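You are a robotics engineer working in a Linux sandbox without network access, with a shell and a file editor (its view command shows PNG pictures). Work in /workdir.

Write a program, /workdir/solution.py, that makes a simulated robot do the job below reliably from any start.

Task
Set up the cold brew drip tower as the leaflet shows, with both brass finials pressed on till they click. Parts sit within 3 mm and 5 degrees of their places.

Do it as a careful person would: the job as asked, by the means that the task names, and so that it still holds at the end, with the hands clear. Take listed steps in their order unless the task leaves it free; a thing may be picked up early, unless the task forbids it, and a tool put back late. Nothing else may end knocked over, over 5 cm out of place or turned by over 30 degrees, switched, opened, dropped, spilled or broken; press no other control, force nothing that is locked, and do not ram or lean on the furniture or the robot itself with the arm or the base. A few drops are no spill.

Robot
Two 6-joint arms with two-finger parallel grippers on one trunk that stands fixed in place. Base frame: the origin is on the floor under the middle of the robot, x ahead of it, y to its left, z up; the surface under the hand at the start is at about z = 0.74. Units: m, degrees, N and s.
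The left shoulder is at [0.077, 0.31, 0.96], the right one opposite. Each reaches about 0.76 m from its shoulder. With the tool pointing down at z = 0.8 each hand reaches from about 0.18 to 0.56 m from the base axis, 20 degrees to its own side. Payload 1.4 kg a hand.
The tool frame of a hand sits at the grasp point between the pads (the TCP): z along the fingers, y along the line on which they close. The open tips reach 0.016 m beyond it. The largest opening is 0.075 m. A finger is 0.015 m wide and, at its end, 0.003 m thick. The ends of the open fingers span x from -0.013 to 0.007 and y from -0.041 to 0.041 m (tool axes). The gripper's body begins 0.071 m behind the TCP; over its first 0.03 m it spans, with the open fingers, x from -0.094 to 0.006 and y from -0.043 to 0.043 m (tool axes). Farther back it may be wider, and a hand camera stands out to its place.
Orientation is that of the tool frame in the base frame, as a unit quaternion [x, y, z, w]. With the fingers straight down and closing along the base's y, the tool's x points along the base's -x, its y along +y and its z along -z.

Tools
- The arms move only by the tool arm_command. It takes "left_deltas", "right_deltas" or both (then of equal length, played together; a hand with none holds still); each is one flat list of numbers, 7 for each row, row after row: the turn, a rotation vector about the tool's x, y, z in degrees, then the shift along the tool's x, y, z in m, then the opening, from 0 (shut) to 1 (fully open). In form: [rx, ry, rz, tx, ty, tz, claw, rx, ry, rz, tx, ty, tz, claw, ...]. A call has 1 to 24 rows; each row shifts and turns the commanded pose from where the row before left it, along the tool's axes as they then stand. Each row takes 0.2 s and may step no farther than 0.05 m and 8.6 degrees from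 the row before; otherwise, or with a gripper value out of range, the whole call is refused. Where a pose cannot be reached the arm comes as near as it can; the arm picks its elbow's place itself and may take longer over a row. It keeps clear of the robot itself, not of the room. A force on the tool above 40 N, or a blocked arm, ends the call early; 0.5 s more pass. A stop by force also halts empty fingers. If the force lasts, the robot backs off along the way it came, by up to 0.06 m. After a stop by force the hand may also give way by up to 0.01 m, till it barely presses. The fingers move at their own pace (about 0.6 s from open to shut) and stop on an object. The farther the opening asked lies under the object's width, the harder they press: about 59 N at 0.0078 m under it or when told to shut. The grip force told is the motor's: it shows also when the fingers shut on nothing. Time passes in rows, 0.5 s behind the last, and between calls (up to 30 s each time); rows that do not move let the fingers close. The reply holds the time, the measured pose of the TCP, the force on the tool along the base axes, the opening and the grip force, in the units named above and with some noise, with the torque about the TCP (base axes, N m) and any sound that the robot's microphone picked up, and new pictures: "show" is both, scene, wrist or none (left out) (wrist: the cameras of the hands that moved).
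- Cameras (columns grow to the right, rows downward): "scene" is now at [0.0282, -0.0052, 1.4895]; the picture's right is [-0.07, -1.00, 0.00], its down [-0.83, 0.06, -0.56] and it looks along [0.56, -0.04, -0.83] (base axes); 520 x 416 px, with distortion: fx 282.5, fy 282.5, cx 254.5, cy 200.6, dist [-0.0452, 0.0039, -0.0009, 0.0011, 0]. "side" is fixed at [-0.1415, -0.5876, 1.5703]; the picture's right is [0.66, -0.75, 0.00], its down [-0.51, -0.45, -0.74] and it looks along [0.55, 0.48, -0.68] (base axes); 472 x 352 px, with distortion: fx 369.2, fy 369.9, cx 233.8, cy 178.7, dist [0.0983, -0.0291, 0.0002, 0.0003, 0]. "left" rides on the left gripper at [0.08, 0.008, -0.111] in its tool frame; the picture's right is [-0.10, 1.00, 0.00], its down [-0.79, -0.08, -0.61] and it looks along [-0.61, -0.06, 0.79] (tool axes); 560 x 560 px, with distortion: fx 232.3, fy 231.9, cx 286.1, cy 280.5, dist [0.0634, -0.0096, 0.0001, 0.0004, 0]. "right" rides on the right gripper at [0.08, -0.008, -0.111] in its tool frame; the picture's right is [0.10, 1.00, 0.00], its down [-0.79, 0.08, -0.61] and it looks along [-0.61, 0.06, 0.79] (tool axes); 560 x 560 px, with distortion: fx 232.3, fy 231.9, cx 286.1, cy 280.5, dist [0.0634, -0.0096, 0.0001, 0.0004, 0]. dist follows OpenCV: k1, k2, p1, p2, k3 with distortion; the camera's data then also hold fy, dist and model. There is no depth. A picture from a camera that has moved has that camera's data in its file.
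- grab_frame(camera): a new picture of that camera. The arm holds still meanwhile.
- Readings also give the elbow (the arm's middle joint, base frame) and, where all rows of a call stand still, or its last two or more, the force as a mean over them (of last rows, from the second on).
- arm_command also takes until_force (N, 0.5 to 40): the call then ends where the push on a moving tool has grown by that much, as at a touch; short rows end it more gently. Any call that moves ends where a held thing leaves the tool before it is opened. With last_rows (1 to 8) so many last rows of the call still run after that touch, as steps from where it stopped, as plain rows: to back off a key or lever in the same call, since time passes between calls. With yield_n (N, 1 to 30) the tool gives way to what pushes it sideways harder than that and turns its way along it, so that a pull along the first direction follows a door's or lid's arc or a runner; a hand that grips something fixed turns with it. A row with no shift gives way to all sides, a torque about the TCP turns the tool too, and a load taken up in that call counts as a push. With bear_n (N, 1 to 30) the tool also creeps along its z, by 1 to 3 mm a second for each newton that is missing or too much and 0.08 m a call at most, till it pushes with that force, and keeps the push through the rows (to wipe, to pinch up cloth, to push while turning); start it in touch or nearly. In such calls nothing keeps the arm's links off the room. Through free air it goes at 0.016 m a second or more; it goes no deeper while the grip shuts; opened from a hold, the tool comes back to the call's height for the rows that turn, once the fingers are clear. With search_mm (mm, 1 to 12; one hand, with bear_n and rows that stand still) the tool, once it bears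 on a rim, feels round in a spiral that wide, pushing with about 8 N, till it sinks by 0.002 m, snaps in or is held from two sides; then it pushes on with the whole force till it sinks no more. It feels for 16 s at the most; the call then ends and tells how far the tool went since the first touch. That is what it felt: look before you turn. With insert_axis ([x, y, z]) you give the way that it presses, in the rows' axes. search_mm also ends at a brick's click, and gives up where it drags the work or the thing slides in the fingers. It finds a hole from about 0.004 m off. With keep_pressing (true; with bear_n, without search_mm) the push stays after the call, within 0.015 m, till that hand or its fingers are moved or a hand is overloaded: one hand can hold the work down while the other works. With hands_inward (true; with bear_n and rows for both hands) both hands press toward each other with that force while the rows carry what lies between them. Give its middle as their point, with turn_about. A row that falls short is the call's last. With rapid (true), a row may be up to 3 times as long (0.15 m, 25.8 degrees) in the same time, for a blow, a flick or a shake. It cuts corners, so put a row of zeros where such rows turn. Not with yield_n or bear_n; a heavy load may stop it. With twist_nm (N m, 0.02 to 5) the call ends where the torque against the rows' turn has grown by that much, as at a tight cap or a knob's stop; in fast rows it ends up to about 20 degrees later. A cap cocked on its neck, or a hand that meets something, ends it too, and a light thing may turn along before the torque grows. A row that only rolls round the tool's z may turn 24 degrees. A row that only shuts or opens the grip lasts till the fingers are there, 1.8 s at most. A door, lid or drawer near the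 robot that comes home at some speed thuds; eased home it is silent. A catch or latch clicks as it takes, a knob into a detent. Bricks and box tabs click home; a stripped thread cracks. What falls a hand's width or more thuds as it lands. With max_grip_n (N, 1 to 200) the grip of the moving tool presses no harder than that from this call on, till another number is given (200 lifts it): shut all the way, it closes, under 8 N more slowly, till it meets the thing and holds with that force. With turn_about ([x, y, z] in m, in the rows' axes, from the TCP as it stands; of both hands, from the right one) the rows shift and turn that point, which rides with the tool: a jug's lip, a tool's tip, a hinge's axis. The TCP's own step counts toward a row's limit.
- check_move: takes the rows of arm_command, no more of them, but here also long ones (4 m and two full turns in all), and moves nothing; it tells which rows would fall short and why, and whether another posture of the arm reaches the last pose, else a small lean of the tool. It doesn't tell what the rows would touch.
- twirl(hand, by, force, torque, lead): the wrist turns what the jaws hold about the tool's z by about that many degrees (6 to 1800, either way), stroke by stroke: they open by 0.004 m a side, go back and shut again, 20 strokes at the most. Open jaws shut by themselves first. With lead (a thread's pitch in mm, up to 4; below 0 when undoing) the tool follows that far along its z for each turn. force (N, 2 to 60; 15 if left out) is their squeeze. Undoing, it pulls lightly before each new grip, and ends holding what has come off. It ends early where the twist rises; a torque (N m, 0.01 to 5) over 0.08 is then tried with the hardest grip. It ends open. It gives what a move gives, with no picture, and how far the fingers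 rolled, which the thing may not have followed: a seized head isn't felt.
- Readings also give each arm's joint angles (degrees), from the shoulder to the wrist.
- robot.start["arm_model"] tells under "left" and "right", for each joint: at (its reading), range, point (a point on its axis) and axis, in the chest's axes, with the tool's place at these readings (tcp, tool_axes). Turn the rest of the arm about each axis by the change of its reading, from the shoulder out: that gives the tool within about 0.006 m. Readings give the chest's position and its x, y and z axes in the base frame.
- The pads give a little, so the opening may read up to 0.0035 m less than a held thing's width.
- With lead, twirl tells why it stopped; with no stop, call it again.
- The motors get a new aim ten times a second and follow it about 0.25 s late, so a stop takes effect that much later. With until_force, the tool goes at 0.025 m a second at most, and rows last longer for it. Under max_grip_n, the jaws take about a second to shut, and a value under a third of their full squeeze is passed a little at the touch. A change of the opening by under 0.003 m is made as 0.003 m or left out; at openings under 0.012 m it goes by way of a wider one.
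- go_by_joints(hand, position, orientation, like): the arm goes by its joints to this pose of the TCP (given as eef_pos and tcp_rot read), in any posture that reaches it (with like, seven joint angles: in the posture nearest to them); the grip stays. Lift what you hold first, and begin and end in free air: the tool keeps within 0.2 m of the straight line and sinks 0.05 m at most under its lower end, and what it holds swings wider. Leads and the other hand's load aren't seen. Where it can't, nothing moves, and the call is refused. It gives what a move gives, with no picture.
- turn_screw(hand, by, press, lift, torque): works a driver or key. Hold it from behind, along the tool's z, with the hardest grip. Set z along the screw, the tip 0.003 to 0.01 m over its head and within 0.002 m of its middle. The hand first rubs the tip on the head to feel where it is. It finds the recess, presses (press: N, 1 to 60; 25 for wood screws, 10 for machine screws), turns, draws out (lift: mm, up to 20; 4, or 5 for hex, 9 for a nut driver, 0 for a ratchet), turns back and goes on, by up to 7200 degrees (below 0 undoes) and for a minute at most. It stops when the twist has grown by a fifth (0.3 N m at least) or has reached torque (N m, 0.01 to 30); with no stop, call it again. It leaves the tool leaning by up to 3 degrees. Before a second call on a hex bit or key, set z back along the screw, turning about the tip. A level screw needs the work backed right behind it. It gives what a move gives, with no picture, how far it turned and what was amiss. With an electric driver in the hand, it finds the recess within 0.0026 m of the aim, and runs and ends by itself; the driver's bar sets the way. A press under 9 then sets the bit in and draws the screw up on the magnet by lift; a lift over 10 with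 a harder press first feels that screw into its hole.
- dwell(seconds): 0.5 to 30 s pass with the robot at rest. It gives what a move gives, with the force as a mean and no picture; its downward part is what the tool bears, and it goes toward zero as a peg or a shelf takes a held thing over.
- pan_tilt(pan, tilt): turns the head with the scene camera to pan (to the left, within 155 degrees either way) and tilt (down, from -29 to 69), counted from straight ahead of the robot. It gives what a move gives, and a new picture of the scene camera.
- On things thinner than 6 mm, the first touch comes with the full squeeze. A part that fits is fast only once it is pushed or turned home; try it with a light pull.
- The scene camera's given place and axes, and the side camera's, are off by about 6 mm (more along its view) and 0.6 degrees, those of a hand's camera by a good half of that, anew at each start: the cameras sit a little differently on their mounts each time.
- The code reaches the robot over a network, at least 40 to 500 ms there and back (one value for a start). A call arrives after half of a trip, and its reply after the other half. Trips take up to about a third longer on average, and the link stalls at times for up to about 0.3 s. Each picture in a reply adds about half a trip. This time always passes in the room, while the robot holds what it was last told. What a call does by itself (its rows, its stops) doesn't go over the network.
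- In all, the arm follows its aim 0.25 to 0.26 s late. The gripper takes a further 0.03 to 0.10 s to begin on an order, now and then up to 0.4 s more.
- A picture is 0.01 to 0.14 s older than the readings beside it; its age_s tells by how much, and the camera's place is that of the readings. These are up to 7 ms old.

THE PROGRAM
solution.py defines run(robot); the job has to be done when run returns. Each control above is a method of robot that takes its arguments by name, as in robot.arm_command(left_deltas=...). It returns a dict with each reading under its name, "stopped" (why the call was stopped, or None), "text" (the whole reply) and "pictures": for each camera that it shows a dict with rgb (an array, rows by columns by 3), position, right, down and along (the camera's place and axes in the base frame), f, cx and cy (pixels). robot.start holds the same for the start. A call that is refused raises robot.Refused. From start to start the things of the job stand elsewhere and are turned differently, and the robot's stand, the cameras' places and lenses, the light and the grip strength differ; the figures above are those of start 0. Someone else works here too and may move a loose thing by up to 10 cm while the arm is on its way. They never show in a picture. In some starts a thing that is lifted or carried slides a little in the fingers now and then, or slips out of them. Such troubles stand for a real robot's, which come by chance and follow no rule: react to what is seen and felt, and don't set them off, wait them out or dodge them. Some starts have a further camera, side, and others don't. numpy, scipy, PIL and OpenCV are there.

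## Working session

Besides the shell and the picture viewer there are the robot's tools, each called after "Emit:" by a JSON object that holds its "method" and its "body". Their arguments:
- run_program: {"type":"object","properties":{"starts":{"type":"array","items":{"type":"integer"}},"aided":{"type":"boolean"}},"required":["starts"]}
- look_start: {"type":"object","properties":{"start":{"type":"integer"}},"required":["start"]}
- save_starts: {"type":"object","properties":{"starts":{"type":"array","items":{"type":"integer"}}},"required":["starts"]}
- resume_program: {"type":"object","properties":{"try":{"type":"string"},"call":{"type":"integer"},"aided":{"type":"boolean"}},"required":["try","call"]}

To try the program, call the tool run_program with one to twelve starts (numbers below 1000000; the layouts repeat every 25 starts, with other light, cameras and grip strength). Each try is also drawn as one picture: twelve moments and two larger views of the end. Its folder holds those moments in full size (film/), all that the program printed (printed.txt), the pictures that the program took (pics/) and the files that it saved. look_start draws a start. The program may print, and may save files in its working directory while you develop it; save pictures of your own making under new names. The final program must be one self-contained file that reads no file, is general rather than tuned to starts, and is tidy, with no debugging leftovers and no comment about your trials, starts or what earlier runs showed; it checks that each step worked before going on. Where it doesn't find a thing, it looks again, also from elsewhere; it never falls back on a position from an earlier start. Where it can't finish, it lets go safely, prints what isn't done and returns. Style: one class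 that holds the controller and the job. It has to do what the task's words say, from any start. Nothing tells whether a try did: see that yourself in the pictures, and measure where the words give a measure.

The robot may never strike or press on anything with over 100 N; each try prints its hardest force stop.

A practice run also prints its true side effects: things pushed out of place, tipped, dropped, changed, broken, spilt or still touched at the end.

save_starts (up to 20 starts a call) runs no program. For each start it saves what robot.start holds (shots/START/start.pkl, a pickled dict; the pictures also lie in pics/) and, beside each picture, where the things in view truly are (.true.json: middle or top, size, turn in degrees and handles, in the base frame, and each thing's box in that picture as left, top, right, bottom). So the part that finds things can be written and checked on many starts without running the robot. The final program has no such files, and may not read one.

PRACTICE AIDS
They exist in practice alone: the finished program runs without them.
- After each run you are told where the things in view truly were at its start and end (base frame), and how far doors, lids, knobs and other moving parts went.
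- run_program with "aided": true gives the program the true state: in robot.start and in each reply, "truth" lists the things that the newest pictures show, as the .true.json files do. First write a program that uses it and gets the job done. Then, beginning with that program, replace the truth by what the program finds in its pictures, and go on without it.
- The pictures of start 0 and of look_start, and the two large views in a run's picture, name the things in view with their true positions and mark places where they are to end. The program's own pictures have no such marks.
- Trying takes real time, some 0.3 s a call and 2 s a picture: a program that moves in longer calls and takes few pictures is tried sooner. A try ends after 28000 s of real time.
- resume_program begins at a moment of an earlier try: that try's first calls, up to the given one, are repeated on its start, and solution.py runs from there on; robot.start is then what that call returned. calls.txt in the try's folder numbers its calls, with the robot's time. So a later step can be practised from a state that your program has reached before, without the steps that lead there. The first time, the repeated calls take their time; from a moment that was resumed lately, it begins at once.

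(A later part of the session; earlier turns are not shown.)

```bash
            start = here
            for share in np.cumsum(shares) / shares.sum():
                there = start @ exp6(way * share)
                row = log6(inv(here) @ there)
                rows.append([*row[3:] / DEG, *row[:3], arm.claw])
                here = there
        if settle:
            rows.append([0] * 6 + [arm.claw])
        for first in range(0, len(rows), 24):
            stopped = self.command(hand, rows[first:first + 24], **options)
            if stopped:
                return stopped
        return None

    def set_fingers(self, hand, opening, **options):
        arm = self.arms[hand]
        arm.claw = min(opening / 0.075, 1.0)
        self.command(hand, [[0] * 6 + [arm.claw]] * 2, **options)

    def clearance(self, hand, poses, opening, gripped=None, carried=None, ignore=()):
        """How near the hand comes to the table and the things at each of the tool poses. The fingers may touch
        the gripped thing; a carried one (its pose in the tool frame) counts as a part of the hand."""
        fingers, body = gripper_balls(opening)
        balls = np.vstack([body, fingers])
        if carried is not None:
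            skin = apply(carried, gripped.shape.skin)
            balls = np.vstack([balls, np.c_[skin, np.zeros(len(skin))]])
        poses = np.asarray(poses)
        points = balls[:, :3] @ poses[:, :3, :3].transpose(0, 2, 1) + poses[:, None, :3, 3]
        gaps = points[..., 2] - TABLE
        for thing in self.things.values():
            if thing.name in ignore or (thing is gripped and carried is not None):
                continue
            n = len(body) if thing is gripped else len(balls)
            local = apply(inv(world(thing)), points[:, :n])
            near = np.linalg.norm(local - thing.shape.centre, axis=-1) < thing.shape.radius + 0.07
            gaps[:, :n][near] = np.minimum(gaps[:, :n][near], distance_to(thing.shape, local[near]))
        gaps -= balls[:, 3]
        return gaps[:, :len(body)].min(1), gaps[:, len(body):].min(1)

    def room(self, hand, poses):
        """The least room to a joint limit over true tool poses."""
        back = inv(self.error_at(hand, poses[0]))
        return min(posture(hand, T @ back).room for T in poses)

    def route(self, hand, start, goal, opening, part=None, carried=None):
        """The lowest way from one tool pose to another that stays clear of everything, and its clearance."""
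        best = None
        low = min(start[2, 3], goal[2, 3])
        for height in low + np.arange(0, 0.36, 0.02):
            for pulled in (0.0, 0.06):
                tops = [shifted(T, UP * max(height - T[2, 3], 0)) for T in (start, goal)]
                corners = [start, tops[0], tops[1], goal]
                if pulled:
                    middle = between(*tops, 0.5)
                    corners.insert(2, shifted(middle, -pulled * turn(UP * bearing(hand, middle[:3, 3]))[:, 0]))
                path = [between(a, b, share) for a, b in zip(corners, corners[1:])
                        for share in np.linspace(0, 1, int(np.linalg.norm(log6(inv(a) @ b) * [1, 1, 1, .15, .15, .15])
                                                           / 0.015) + 2)]
                if self.room(hand, path[1::2]) < DEG:
                    continue
                gaps = np.minimum(*self.clearance(hand, path, opening, part, carried))
                ways = [np.linalg.norm([T[:2, 3] - end[:2, 3] for T in path], axis=1) for end in (start, goal)]
                wanted = np.minimum.reduce([0.025 + 0 * gaps] + [
                    min(gap, 0.012) - 0.002 + 0.25 * way for gap, way in zip(gaps[[0, -1]], ways)])
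                spare = np.min(gaps - wanted)
                if best is None or spare > best[1]:
                    steps = [b for a, b in zip(corners, corners[1:]) if not np.allclose(a, b, atol=1e-4)]
                    best = steps or [goal], spare
                if spare > 0:
                    return best
        return best or (None, -1.0)

    def travel(self, hand, goal, settle=True):
        arm = self.arms[hand]
        opening = max(self.opening(hand), arm.claw * 0.075)
        way, spare = self.route(hand, self.tool(hand), goal, opening, arm.held, arm.held and arm.held.local)
        if spare < -0.012:
            raise RuntimeError(f"no clear way for the {hand} hand")
        return self.move(hand, way, 0.025 if arm.held else 0.04, settle)

    def park(self, hand):
        arm = self.arms[hand]
        if not arm.parked:
            goal = pose([0.27, 0.42 * side_of(hand), 1.02], tool_axes(0.3 * side_of(hand), 15 * DEG))
            self.travel(hand, goal, settle=False)
            arm.parked = True

    # ------------------------------------------------------------ looking

    def survey(self):
        """Finds the base and the trays with their parts, from the head and then with both hands."""
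        for hand in HANDS:
            self.move(hand, [shifted(self.tool(hand), UP * max(1.0 - self.tool(hand)[2, 3], 0))])
            self.park(hand)
        picture = self.robot.pan_tilt(pan=0, tilt=55)["pictures"]["scene"]
        head = make_view(picture, node("head", camera_pose(picture)))
        for name, y in (("base", 0), ("frame tray", 0.25), ("glass tray", -0.25)):
            self.things[name] = node(name, pose([0.46, y, TABLE]), None, SHAPES[name], doubt=spread(4, 0, 0, 1))
        for k, (kind, tray, place) in enumerate(KIT):
            part = node(f"{kind} {k}", pose(np.array(place) * MM), self.things[tray], SHAPES[kind], kind=kind,
                        seat=None, doubt=spread(0.5, 0.1, 0.1, 0.2))
            self.things[part.name] = part
            self.parts.append(part)
        for name in ("frame tray", "glass tray", "base"):
            group = [t for t in self.things.values() if name in lineage(t)]
            locate(head, group, self.things[name], spread(90, 0, 0, 9), tries=12000, keep=5)
        things = list(self.things.values())
        fit([head], things, [(head.camera, spread(6, 9, 0.6, 0.6), head.camera.local)]
            + [(t, spread(20, 0, 0, 3), t.local) for t in things if t.parent is None])
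        base = world(self.things["base"])[:3, 3]
        for hand in HANDS:
            spot = base + [-0.04, 0.11 * side_of(hand), 0.22]
            self.travel(hand, pose(spot, tool_axes(-0.25 * side_of(hand), 15 * DEG)))
            self.look(hand, search=True)
            self.park(hand)
        for thing in things:
            if thing.parent is None:
                thing.doubt = spread(1, 0, 0, 0.3)

    def hand_view(self, hand):
        picture = self.robot.grab_frame(camera=hand)["pictures"][hand]
        view = make_view(picture, self.arms[hand].camera)
        mask_own_gripper(view, self.opening(hand))
        return view

    def look(self, hand, search=False, settled=True, unsure=()):
        """Takes a picture with a hand, and fits the hand, what it holds and all things to it.
        unsure lists things with the leeway that they get this time."""
        arm = self.arms[hand]
        view = self.hand_view(hand)
        reading = self.reading(hand)
        things = list(self.things.values())
        standing = [t for t in things if t is not arm.held]
        doubt = self.expected_error(hand, reading)[1]
        leeway = np.linalg.cholesky(doubt + spread(1.2, 1.2, 0.2, 0.2) ** 2)
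        expected = arm.tool.local
        if search:
            locate(view, standing, arm.tool, leeway, things, tries=4000)
        elif np.sqrt(np.diag(doubt)[:3].sum()) > 0.002:
            locate(view, standing, arm.tool, leeway, things, tries=1000, keep=2)
        wider = {thing.name: more for thing, more in unsure}
        loose = [(arm.tool, 1.5 * leeway, expected)] + [(t, wider.get(t.name, t.doubt), t.local) for t in things]
        result = fit([view], things, loose)
        result.view = view
        error = log6(inv(reading) @ arm.tool.local)
        if settled:
            self.learn(hand, reading, error, 9 * result.doubt[hand])
        arm.last = reading, error - self.expected_error(hand, reading)[0]
        return result

    # ------------------------------------------------------------ planning

    def grip_pose(self, part, T, heading, pitch, height, end=0):
        """The tool pose that grips a part standing at T. A plate is taken between its big hole and one end."""
        R = tool_axes(heading, pitch)
        point = apply(T, [0, end * 0.0585, height])
        return pose(point - HANDLING[part.kind].ahead * R[:, 2], R)

    def ready_pose(self, part, grip):
        """Where the open hand waits before it goes down to a grip."""
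        if part.kind == "plate":
            return shifted(grip, 0.03 * UP)
        return shifted(grip, 0.015 * UP - 0.035 * grip[:3, 2])

    def best_heading(self, hand, part, T, pitch, height, end, rise, placing):
        """The heading at which the hand is most at ease gripping a part at T, and the cost of it."""
        how = HANDLING[part.kind]
        natural = bearing(hand, T[:3, 3])
        if end:
            headings = [(heading_of(T) + np.pi / 2) % np.pi - np.pi / 2]
        else:
            headings = natural + np.arange(-60, 61, 10) * DEG
        options = []
        for heading in headings:
            grip = self.grip_pose(part, T, heading, pitch, height, end)
            poses = [grip, self.ready_pose(part, grip), shifted(grip, rise * UP)]
            room = self.room(hand, poses)
            if room > 1.5 * DEG:
                options.append((heading, poses, room))
        if not options:
            return None, np.inf
        kept, part.local = part.local, inv(world(part.parent)) @ T if part.parent else T
        body, fingers = self.clearance(hand, [P for _, poses, _ in options for P in poses], how.gap, part)
        part.local = kept
        best = None, np.inf
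        for (heading, _, room), near, close in zip(options, body.reshape(-1, 3).min(1), fingers.reshape(-1, 3).min(1)):
            if near < 0.003 or close < -0.001:
                continue
            cost = (abs(heading - natural) / DEG / 25) ** 2 + (max(12 - room / DEG, 0) / 4) ** 2 \
                + (max(22 - near / MM, 0) / 6) ** 2 + (max(12 - close / MM, 0) / 5) ** 2
            if cost < best[1]:
                best = heading, cost
        return best

    def plan(self, kind, seat):
        """Chooses the part, the hand and the grip for a step."""
        how = HANDLING[kind]
        plans = []
        for part in self.parts:
            if part.kind != kind or part.seat is not None:
                continue
            for hand in HANDS:
                for pitch in np.arange(20, 71, 5) * DEG:
                    for rank, height in enumerate(how.heights):
                        for end in (-1, 1) if kind == "plate" else (0,):
                            taking, a = self.best_heading(hand, part, world(part), pitch, height, end, 0.05, False)
                            if taking is None:
                                continue
                            putting, b = self.best_heading(hand, part, seat, pitch, height, end, how.depth + 0.02, True)
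                            if putting is not None:
                                cost = a + b + ((pitch - how.pitch) / DEG / 10) ** 2 + 0.7 * rank
                                plans.append(SimpleNamespace(part=part, hand=hand, pitch=pitch, height=height, end=end,
                                                             taking=taking, putting=putting, cost=cost))
        if not plans:
            raise RuntimeError(f"no hand can bring the {kind} to its place")
        return min(plans, key=lambda plan: plan.cost)

    # ------------------------------------------------------------ the job

    def grip_leeway(self, part, slide, swing):
        """How a part may shift in the fingers: along their faces (mm) and about their closing line (degrees)."""
        in_tool = np.diag([slide * MM, 0.4 * MM, slide * MM, 0.5 * DEG, swing * DEG, 0.5 * DEG])
        if part.kind == "plate":
            in_tool += np.diag([0, 0.5 * MM, 0, 1.5 * DEG, 0, 1.5 * DEG])
        return adjoint(inv(part.local)) @ in_tool

    def take(self, plan):
        hand, part, how = plan.hand, plan.part, HANDLING[plan.part.kind]
        arm = self.arms[hand]

        def grip():
            T = world(part)
            heading = heading_of(T) if plan.end else plan.taking
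            return self.grip_pose(part, T, heading, plan.pitch, plan.height, plan.end)

        arm.claw = min(how.gap / 0.075, 1.0)
        self.travel(hand, self.ready_pose(part, grip()))
        self.look(hand, unsure=[(part, spread(2, 0.1, 0.1, 1))])
        near = between(grip(), self.ready_pose(part, grip()), 0.5 if plan.end else 0.2)
        self.move(hand, [near], 0.015, settle=True)
        self.look(hand)
        self.move(hand, [grip()], 0.006)
        for _ in range(2):
            if np.linalg.norm(grip()[:3, 3] - self.tool(hand)[:3, 3]) < 0.001:
                break
            self.move(hand, [grip()], 0.006)
        self.set_fingers(hand, 0)
        attach(part, arm.tool)
        arm.held = part
        if not plan.end:
            part.local[1, 3] -= apply(part.local, [0, 0, plan.height])[1]
        rise = 0.05 if part.kind == "water chamber" else 0.025
        self.move(hand, [shifted(self.tool(hand), rise * UP)], 0.008)
        part.doubt = self.grip_leeway(part, 1.0, 1.0)
        self.look(hand, settled=False, unsure=[(part, self.grip_leeway(part, 2, 2))])

    def seat_pose(self, part, y, z):
        """Where a part's foot belongs: on the peg or in the opening of the part below it, as that truly stands."""
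        base = world(self.things["base"])
        T = base @ pose([0, y * MM, z * MM])
        below = [p for p in self.parts if p.seat is not None and p is not part and p.seat[1] < z + 30]
        if part.kind == "plate":
            tops = [world(p) for p in below if "pillar" in p.kind][-2:]
            return T
        return T

    def put(self, plan, y, z):
        hand, part, how = plan.hand, plan.part, HANDLING[plan.part.kind]
        arm = self.arms[hand]

        def over(height):
            seat = self.seat_pose(part, y, z)
            if not plan.end:
                held = heading_of(pose(R=tool_axes(plan.putting, plan.pitch)) @ part.local)
                seat = pose(seat[:3, 3], turn(UP * held))
            return shifted(seat, height * UP) @ inv(part.local)

        self.travel(hand, over(how.depth + 0.02))
        self.look(hand)
        for _ in range(5):
            self.move(hand, [over(how.depth + 0.005)], 0.008, settle=True)
            self.look(hand)
            off = inv(self.seat_pose(part, y, z)) @ world(part)
            if np.hypot(*off[:2, 3]) < 0.0006 and tilt_of(off) < DEG:
                break
        self.move(hand, [over(-0.002)], 0.004, until_force=10)
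        self.look(hand, settled=False)
        if part.kind == "finial":
            self.command(hand, [[0] * 6 + [0]] * 10, bear_n=25, insert_axis=(-self.tool(hand)[2, :3]).tolist())
            self.look(hand, settled=False)
        self.set_fingers(hand, how.gap)
        arm.held = None
        attach(part, self.things["base"])
        part.seat = (y, z)
        part.doubt = spread(0.3, 0.2, 0.2, 0.2)
        self.move(hand, [self.ready_pose(part, self.tool(hand))], 0.01)
        self.look(hand, settled=False, unsure=[(part, spread(1, 2, 1.5, 1))])

    def build(self):
        self.survey()
        for kind, y, z in STEPS:
            plan = self.plan(kind, world(self.things["base"]) @ pose([0, y * MM, z * MM]))
            for hand in HANDS:
                if hand != plan.hand:
                    self.park(hand)
            self.take(plan)
            self.put(plan, y, z)
        for hand in HANDS:
            self.park(hand)


def run(robot):
    DripTower(robot).build()
E
cat > dev/hook.py <<'E'


# ---- dev logging (not part of the final program)
import pickle, time, traceback, copy, os
KINDS = {'drip tower base':'base','long pillar':'long pillar','short pillar':'short pillar','holder plate':'plate','small carafe':'carafe','grounds chamber':'grounds chamber','stem filter':'filter','water chamber':'water chamber','chamber lid':'lid','brass finial':'finial','tower glass tray':'glass tray','tower frame tray':'frame tray'}
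LOG = []
def r1(v, k=1): return ' '.join(f'{x:.{k}f}' for x in np.ravel(v))
class Spy:
    def __init__(s, robot):
        s.r = robot; s.start = robot.start; s.Refused = robot.Refused; s.n = 0; s.truth = robot.start.get('truth'); s.pic = None; s.clock = 0
    def __getattr__(s, name):
        def call(**kw):
            rep = getattr(s.r, name)(**kw); s.n += 1
            if rep.get('pictures'): s.truth = rep.get('truth'); s.pic = list(rep['pictures'].values())[0]
            s.clock = rep.get('clock', s.clock)
            LOG.append(dict(type='call', n=s.n, name=name, kw=kw, rep={k: v for k, v in rep.items()}))
            if name == 'arm_command':
                h = 'left' if 'left_deltas' in kw else 'right'
                extra = [l for l in rep['text'].split('\n') if not l.startswith(('left_', 'right_', 'clock', 'chest', 'head', 'left joints', 'right joints'))]
                opts = {k: v for k, v in kw.items() if 'deltas' not in k and k != 'insert_axis'}
                if extra or opts or rep['stopped'] or kw[h + '_deltas'][:6] == [0] * 6:
                    print(f'  #{s.n} t{s.clock} {h} {opts} F {rep[h+"_force"]} open {rep[h+"_opening"]*1000:.1f} grip {rep[h+"_grip_force"]} stop {rep["stopped"]}', [e for e in extra if not e.startswith('stopped')])
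            return rep
        return call
def true_foot(t):
    return np.array(t['centre'])
def snapshot(job):
    return {k: (t.parent.name if t.parent else None, t.local.copy()) for k, t in list(job.things.items()) + [(h, a.tool) for h, a in job.arms.items()] + [(h + ' camera', a.camera) for h, a in job.arms.items()]}
def wrap(name, fn):
    orig = getattr(DripTower, name)
    setattr(DripTower, name, lambda self, *a, **k: fn(orig, self, *a, **k))
def _look(orig, self, hand, *a, **k):
    before = snapshot(self); T0 = self.tool(hand).copy(); t0 = time.process_time()
    res = orig(self, hand, *a, **k)
    spy = self.robot; part = getattr(self, '_part', None); s = ''
    if part is not None:
        s = f'{part.name} m {res.match.get(part.name,0):.2f}/{res.count.get(part.name,0)}'
        if part is self.arms[hand].held:
            d = part.local @ inv(before[part.name][1]); s += f' slid {r1(d[:3,3]/MM)} {r1(log6(d)[3:]/DEG)}'
        base = world(self.things['base']); T = inv(base) @ world(part)
        if abs(T[1, 3]) < 0.09:
            s += f' at {r1(T[:3,3]/MM)} tilt {r1(T[:2,2]/DEG)}' + (f' yaw {heading_of(T)/DEG:.1f}' if part.kind == 'plate' else '')
            tr = [t for t in spy.truth or [] if KINDS.get(t['name']) == part.kind]; tb = [t for t in spy.truth or [] if t['name'] == 'drip tower base']
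            if tr and tb:
                c = apply(world(part), part.shape.centre); t = min(tr, key=lambda t: np.linalg.norm(t['centre'] - c))
                v = (np.array(t['centre']) - tb[0]['centre']) @ base[:3, :3]
                s += f' | true mid {r1(v[:2]/MM,0)} foot {(t["foot_top_z"][0]-TABLE)/MM:.0f} tilt {t["tilt"]}'
    print(f' #{spy.n} look {hand[0]} mean {res.mean:.2f} dhand {r1((self.tool(hand)[:3,3]-T0[:3,3])/MM)} {s} cpu {time.process_time()-t0:.1f}')
    LOG.append(dict(type='look', n=spy.n, hand=hand, before=before, after=snapshot(self), truth=spy.truth, opening=self.opening(hand), reading=self.reading(hand), match=res.match, count=res.count, part=part and part.name))
    return res
def _plan(orig, self, *a, **k):
    t0 = time.process_time(); p = orig(self, *a, **k); self._part = p.part
    print(f'PLAN #{self.robot.n} t{self.robot.clock} {p.part.name} {p.hand} pitch {p.pitch/DEG:.0f} h {p.height/MM:.0f} end {p.end} az {p.taking/DEG:.0f}->{p.putting/DEG:.0f} cost {p.cost:.1f} cpu {time.process_time()-t0:.1f}')
    return p
wrap('look', _look); wrap('plan', _plan)
_run = run
def run(robot):
    spy = Spy(robot); LOG.append(dict(type='start', rep=robot.start))
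    try:
        _run(spy)
    except Exception:
        print(traceback.format_exc()[-700:])
    finally:
        pickle.dump(LOG, open('log.pkl', 'wb'))
        print('cpu', round(time.process_time()), 'calls', spy.n); print('.' * 3)
E
cat > dev/mk.sh <<'E'
#!/bin/bash
cd /workdir; cat dev/main.py dev/job.py > dev/sol.py
if [ "$1" = final ]; then cp dev/sol.py solution.py; else cat dev/sol.py dev/hook.py > solution.py; fi
python3 -m py_compile solution.py
E
chmod +x dev/mk.sh; dev/mk.sh
cat > dev/t_plan.py <<'E'
import sys; sys.path.insert(0,'/workdir/dev')
from sol import *
import pickle,json,time
KINDS = {'drip tower base':'base','tower glass tray':'glass tray','tower frame tray':'frame tray'}
def make(i):
    st=pickle.load(open(f'/workdir/shots/{i}/start.pkl','rb')); J=DripTower(SimpleNamespace(start=st))
    for t in json.load(open(f'/workdir/shots/{i}/pics/000_scene.true.json'))['things']:
        if t['name'] in KINDS:
            n=KINDS[t['name']]; J.things[n]=node(n,pose(t['centre'][:2]+[TABLE],turn(UP*(t['yaw']+90)*DEG)),None,SHAPES[n])
    for k,(kind,tray,place) in enumerate(KIT):
        p=node(f'{kind} {k}',pose(np.array(place)*MM),J.things[tray],SHAPES[kind],kind=kind,seat=None); J.things[p.name]=p; J.parts.append(p)
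    return J
for i in map(int,sys.argv[1:]):
    J=make(i); s=''; t0=time.time()
    for kind,y,z in STEPS:
        seat=world(J.things['base'])@pose([0,y*MM,z*MM])
        try: p=J.plan(kind,seat)
        except RuntimeError as e: s+=f' [{kind} NONE]'; continue
        g=J.grip_pose(p.part,world(p.part),p.taking,p.pitch,p.height,p.end); g2=J.grip_pose(p.part,seat,p.putting,p.pitch,p.height,p.end)
        _,sp=J.route(p.hand,shifted(g,UP*(0.05 if 'water' in kind else 0.025)),shifted(g2,UP*(HANDLING[kind].depth+0.02)),HANDLING[kind].width,p.part,inv(g)@world(p.part))
        s+=f' {kind[:2]}{p.hand[0].upper()}{p.pitch/DEG:.0f}/{p.taking/DEG:.0f}/{p.putting/DEG:.0f}:{p.cost:.0f}'+(f'!!{sp*1000:.0f}' if sp<0 else '')
        p.part.parent=J.things['base']; p.part.local=pose([0,y*MM,z*MM]); p.part.seat=(y,z)
    print(i,s,'%.0fs'%(time.time()-t0),flush=True)
E
python3 dev/t_plan.py 22 4 15 16 13
```

```text
22  caR40/-4/34:0 loL45/2/-44:1 loL45/-5/-30:1 plL30/0/-2:4 grR40/13/34:0 fiR40/1/34:3 shL50/-11/-44:0 shL50/-18/-30:0 plL35/0/-2:5 fiL40/-60/-30:6!!-27 fiR35/-5/27:6 waR50/10/34:0 liR45/-11/34:1 13s
4  caR40/8/40:0 loL45/7/-34:1 loL45/13/-19:1 plL30/1/0:3 grR40/24/40:0 fiR45/14/40:3 shL50/1/-34:0 shL50/-5/-19:0 plL30/1/0:3 fiL35/-51/-19:6!!-8 fiR40/12/34:6 waR60/20/40:1 liR55/4/40:10 13s
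15  caR40/-15/21:0 loL55/-9/-49:2!!-8 loL45/-15/-41:1 plR35/-1/10:6!!-21 grR40/-2/21:0 fiR40/-13/21:3 shR50/11/12:1!!-22 shL50/-20/-41:0 plR30/-1/10:7!!-16 fiR35/-9/30:6 fiR35/-21/12:6 waR50/-2/21:0!!-0 liR40/-23/21:0 13s
16  caR40/-17/27:0 loL45/-10/-55:1 loL45/-17/-45:1 plR30/1/3:7 grR40/-1/27:0 fiR40/-16/27:3 shL50/-23/-55:0 shL50/-29/-45:0 plR30/1/3:9!!-1 fiR35/-28/36:6 fiR30/-12/16:6 waR50/-1/27:0 liR40/-28/27:0 14s
13  caR40/2/34:0 loL45/-0/-37:1 loL45/6/-24:1 plL30/-7/5:4 grL40/-48/-31:0!!-18 fiR45/7/34:3 shL50/-6/-37:0 shL50/-12/-24:0 plL40/-7/5:5 fiL35/-55/-24:6!!-19 fiR40/3/27:6 waR55/15/34:0 liR55/-4/34:7 12s
```

```bash
cd /workdir; ls; ls dev runs; wc -l dev/*.py; cat dev/mk.sh
```

```text
__pycache__
dev
pics
runs
shots
solution.py
start0
v
dev:
base.py
bundle.py
cal0.py
cal1.pkl
cal1.py
cal2.pkl
cal3.py
cal4.py
cal5.py
e1.py
e2.py
e3.py
errfit.py
hook.py
job.py
kin.py
main.py
mk.sh
shapes.py
sol.py
t_plan.py
util.py
vis.py

runs:
003_start4
004_start0
005_start22
006_start22
    44 dev/base.py
    46 dev/bundle.py
    10 dev/cal0.py
    20 dev/cal1.py
    13 dev/cal3.py
    14 dev/cal4.py
    44 dev/cal5.py
    24 dev/e1.py
    36 dev/e2.py
    11 dev/e3.py
    26 dev/errfit.py
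    65 dev/hook.py
   407 dev/job.py
    23 dev/kin.py
   625 dev/main.py
    36 dev/shapes.py
  1032 dev/sol.py
    23 dev/t_plan.py
    17 dev/util.py
   230 dev/vis.py
  2746 total
#!/bin/bash
cd /workdir; cat dev/main.py dev/job.py > dev/sol.py
if [ "$1" = final ]; then cp dev/sol.py solution.py; else cat dev/sol.py dev/hook.py > solution.py; fi
python3 -m py_compile solution.py
```

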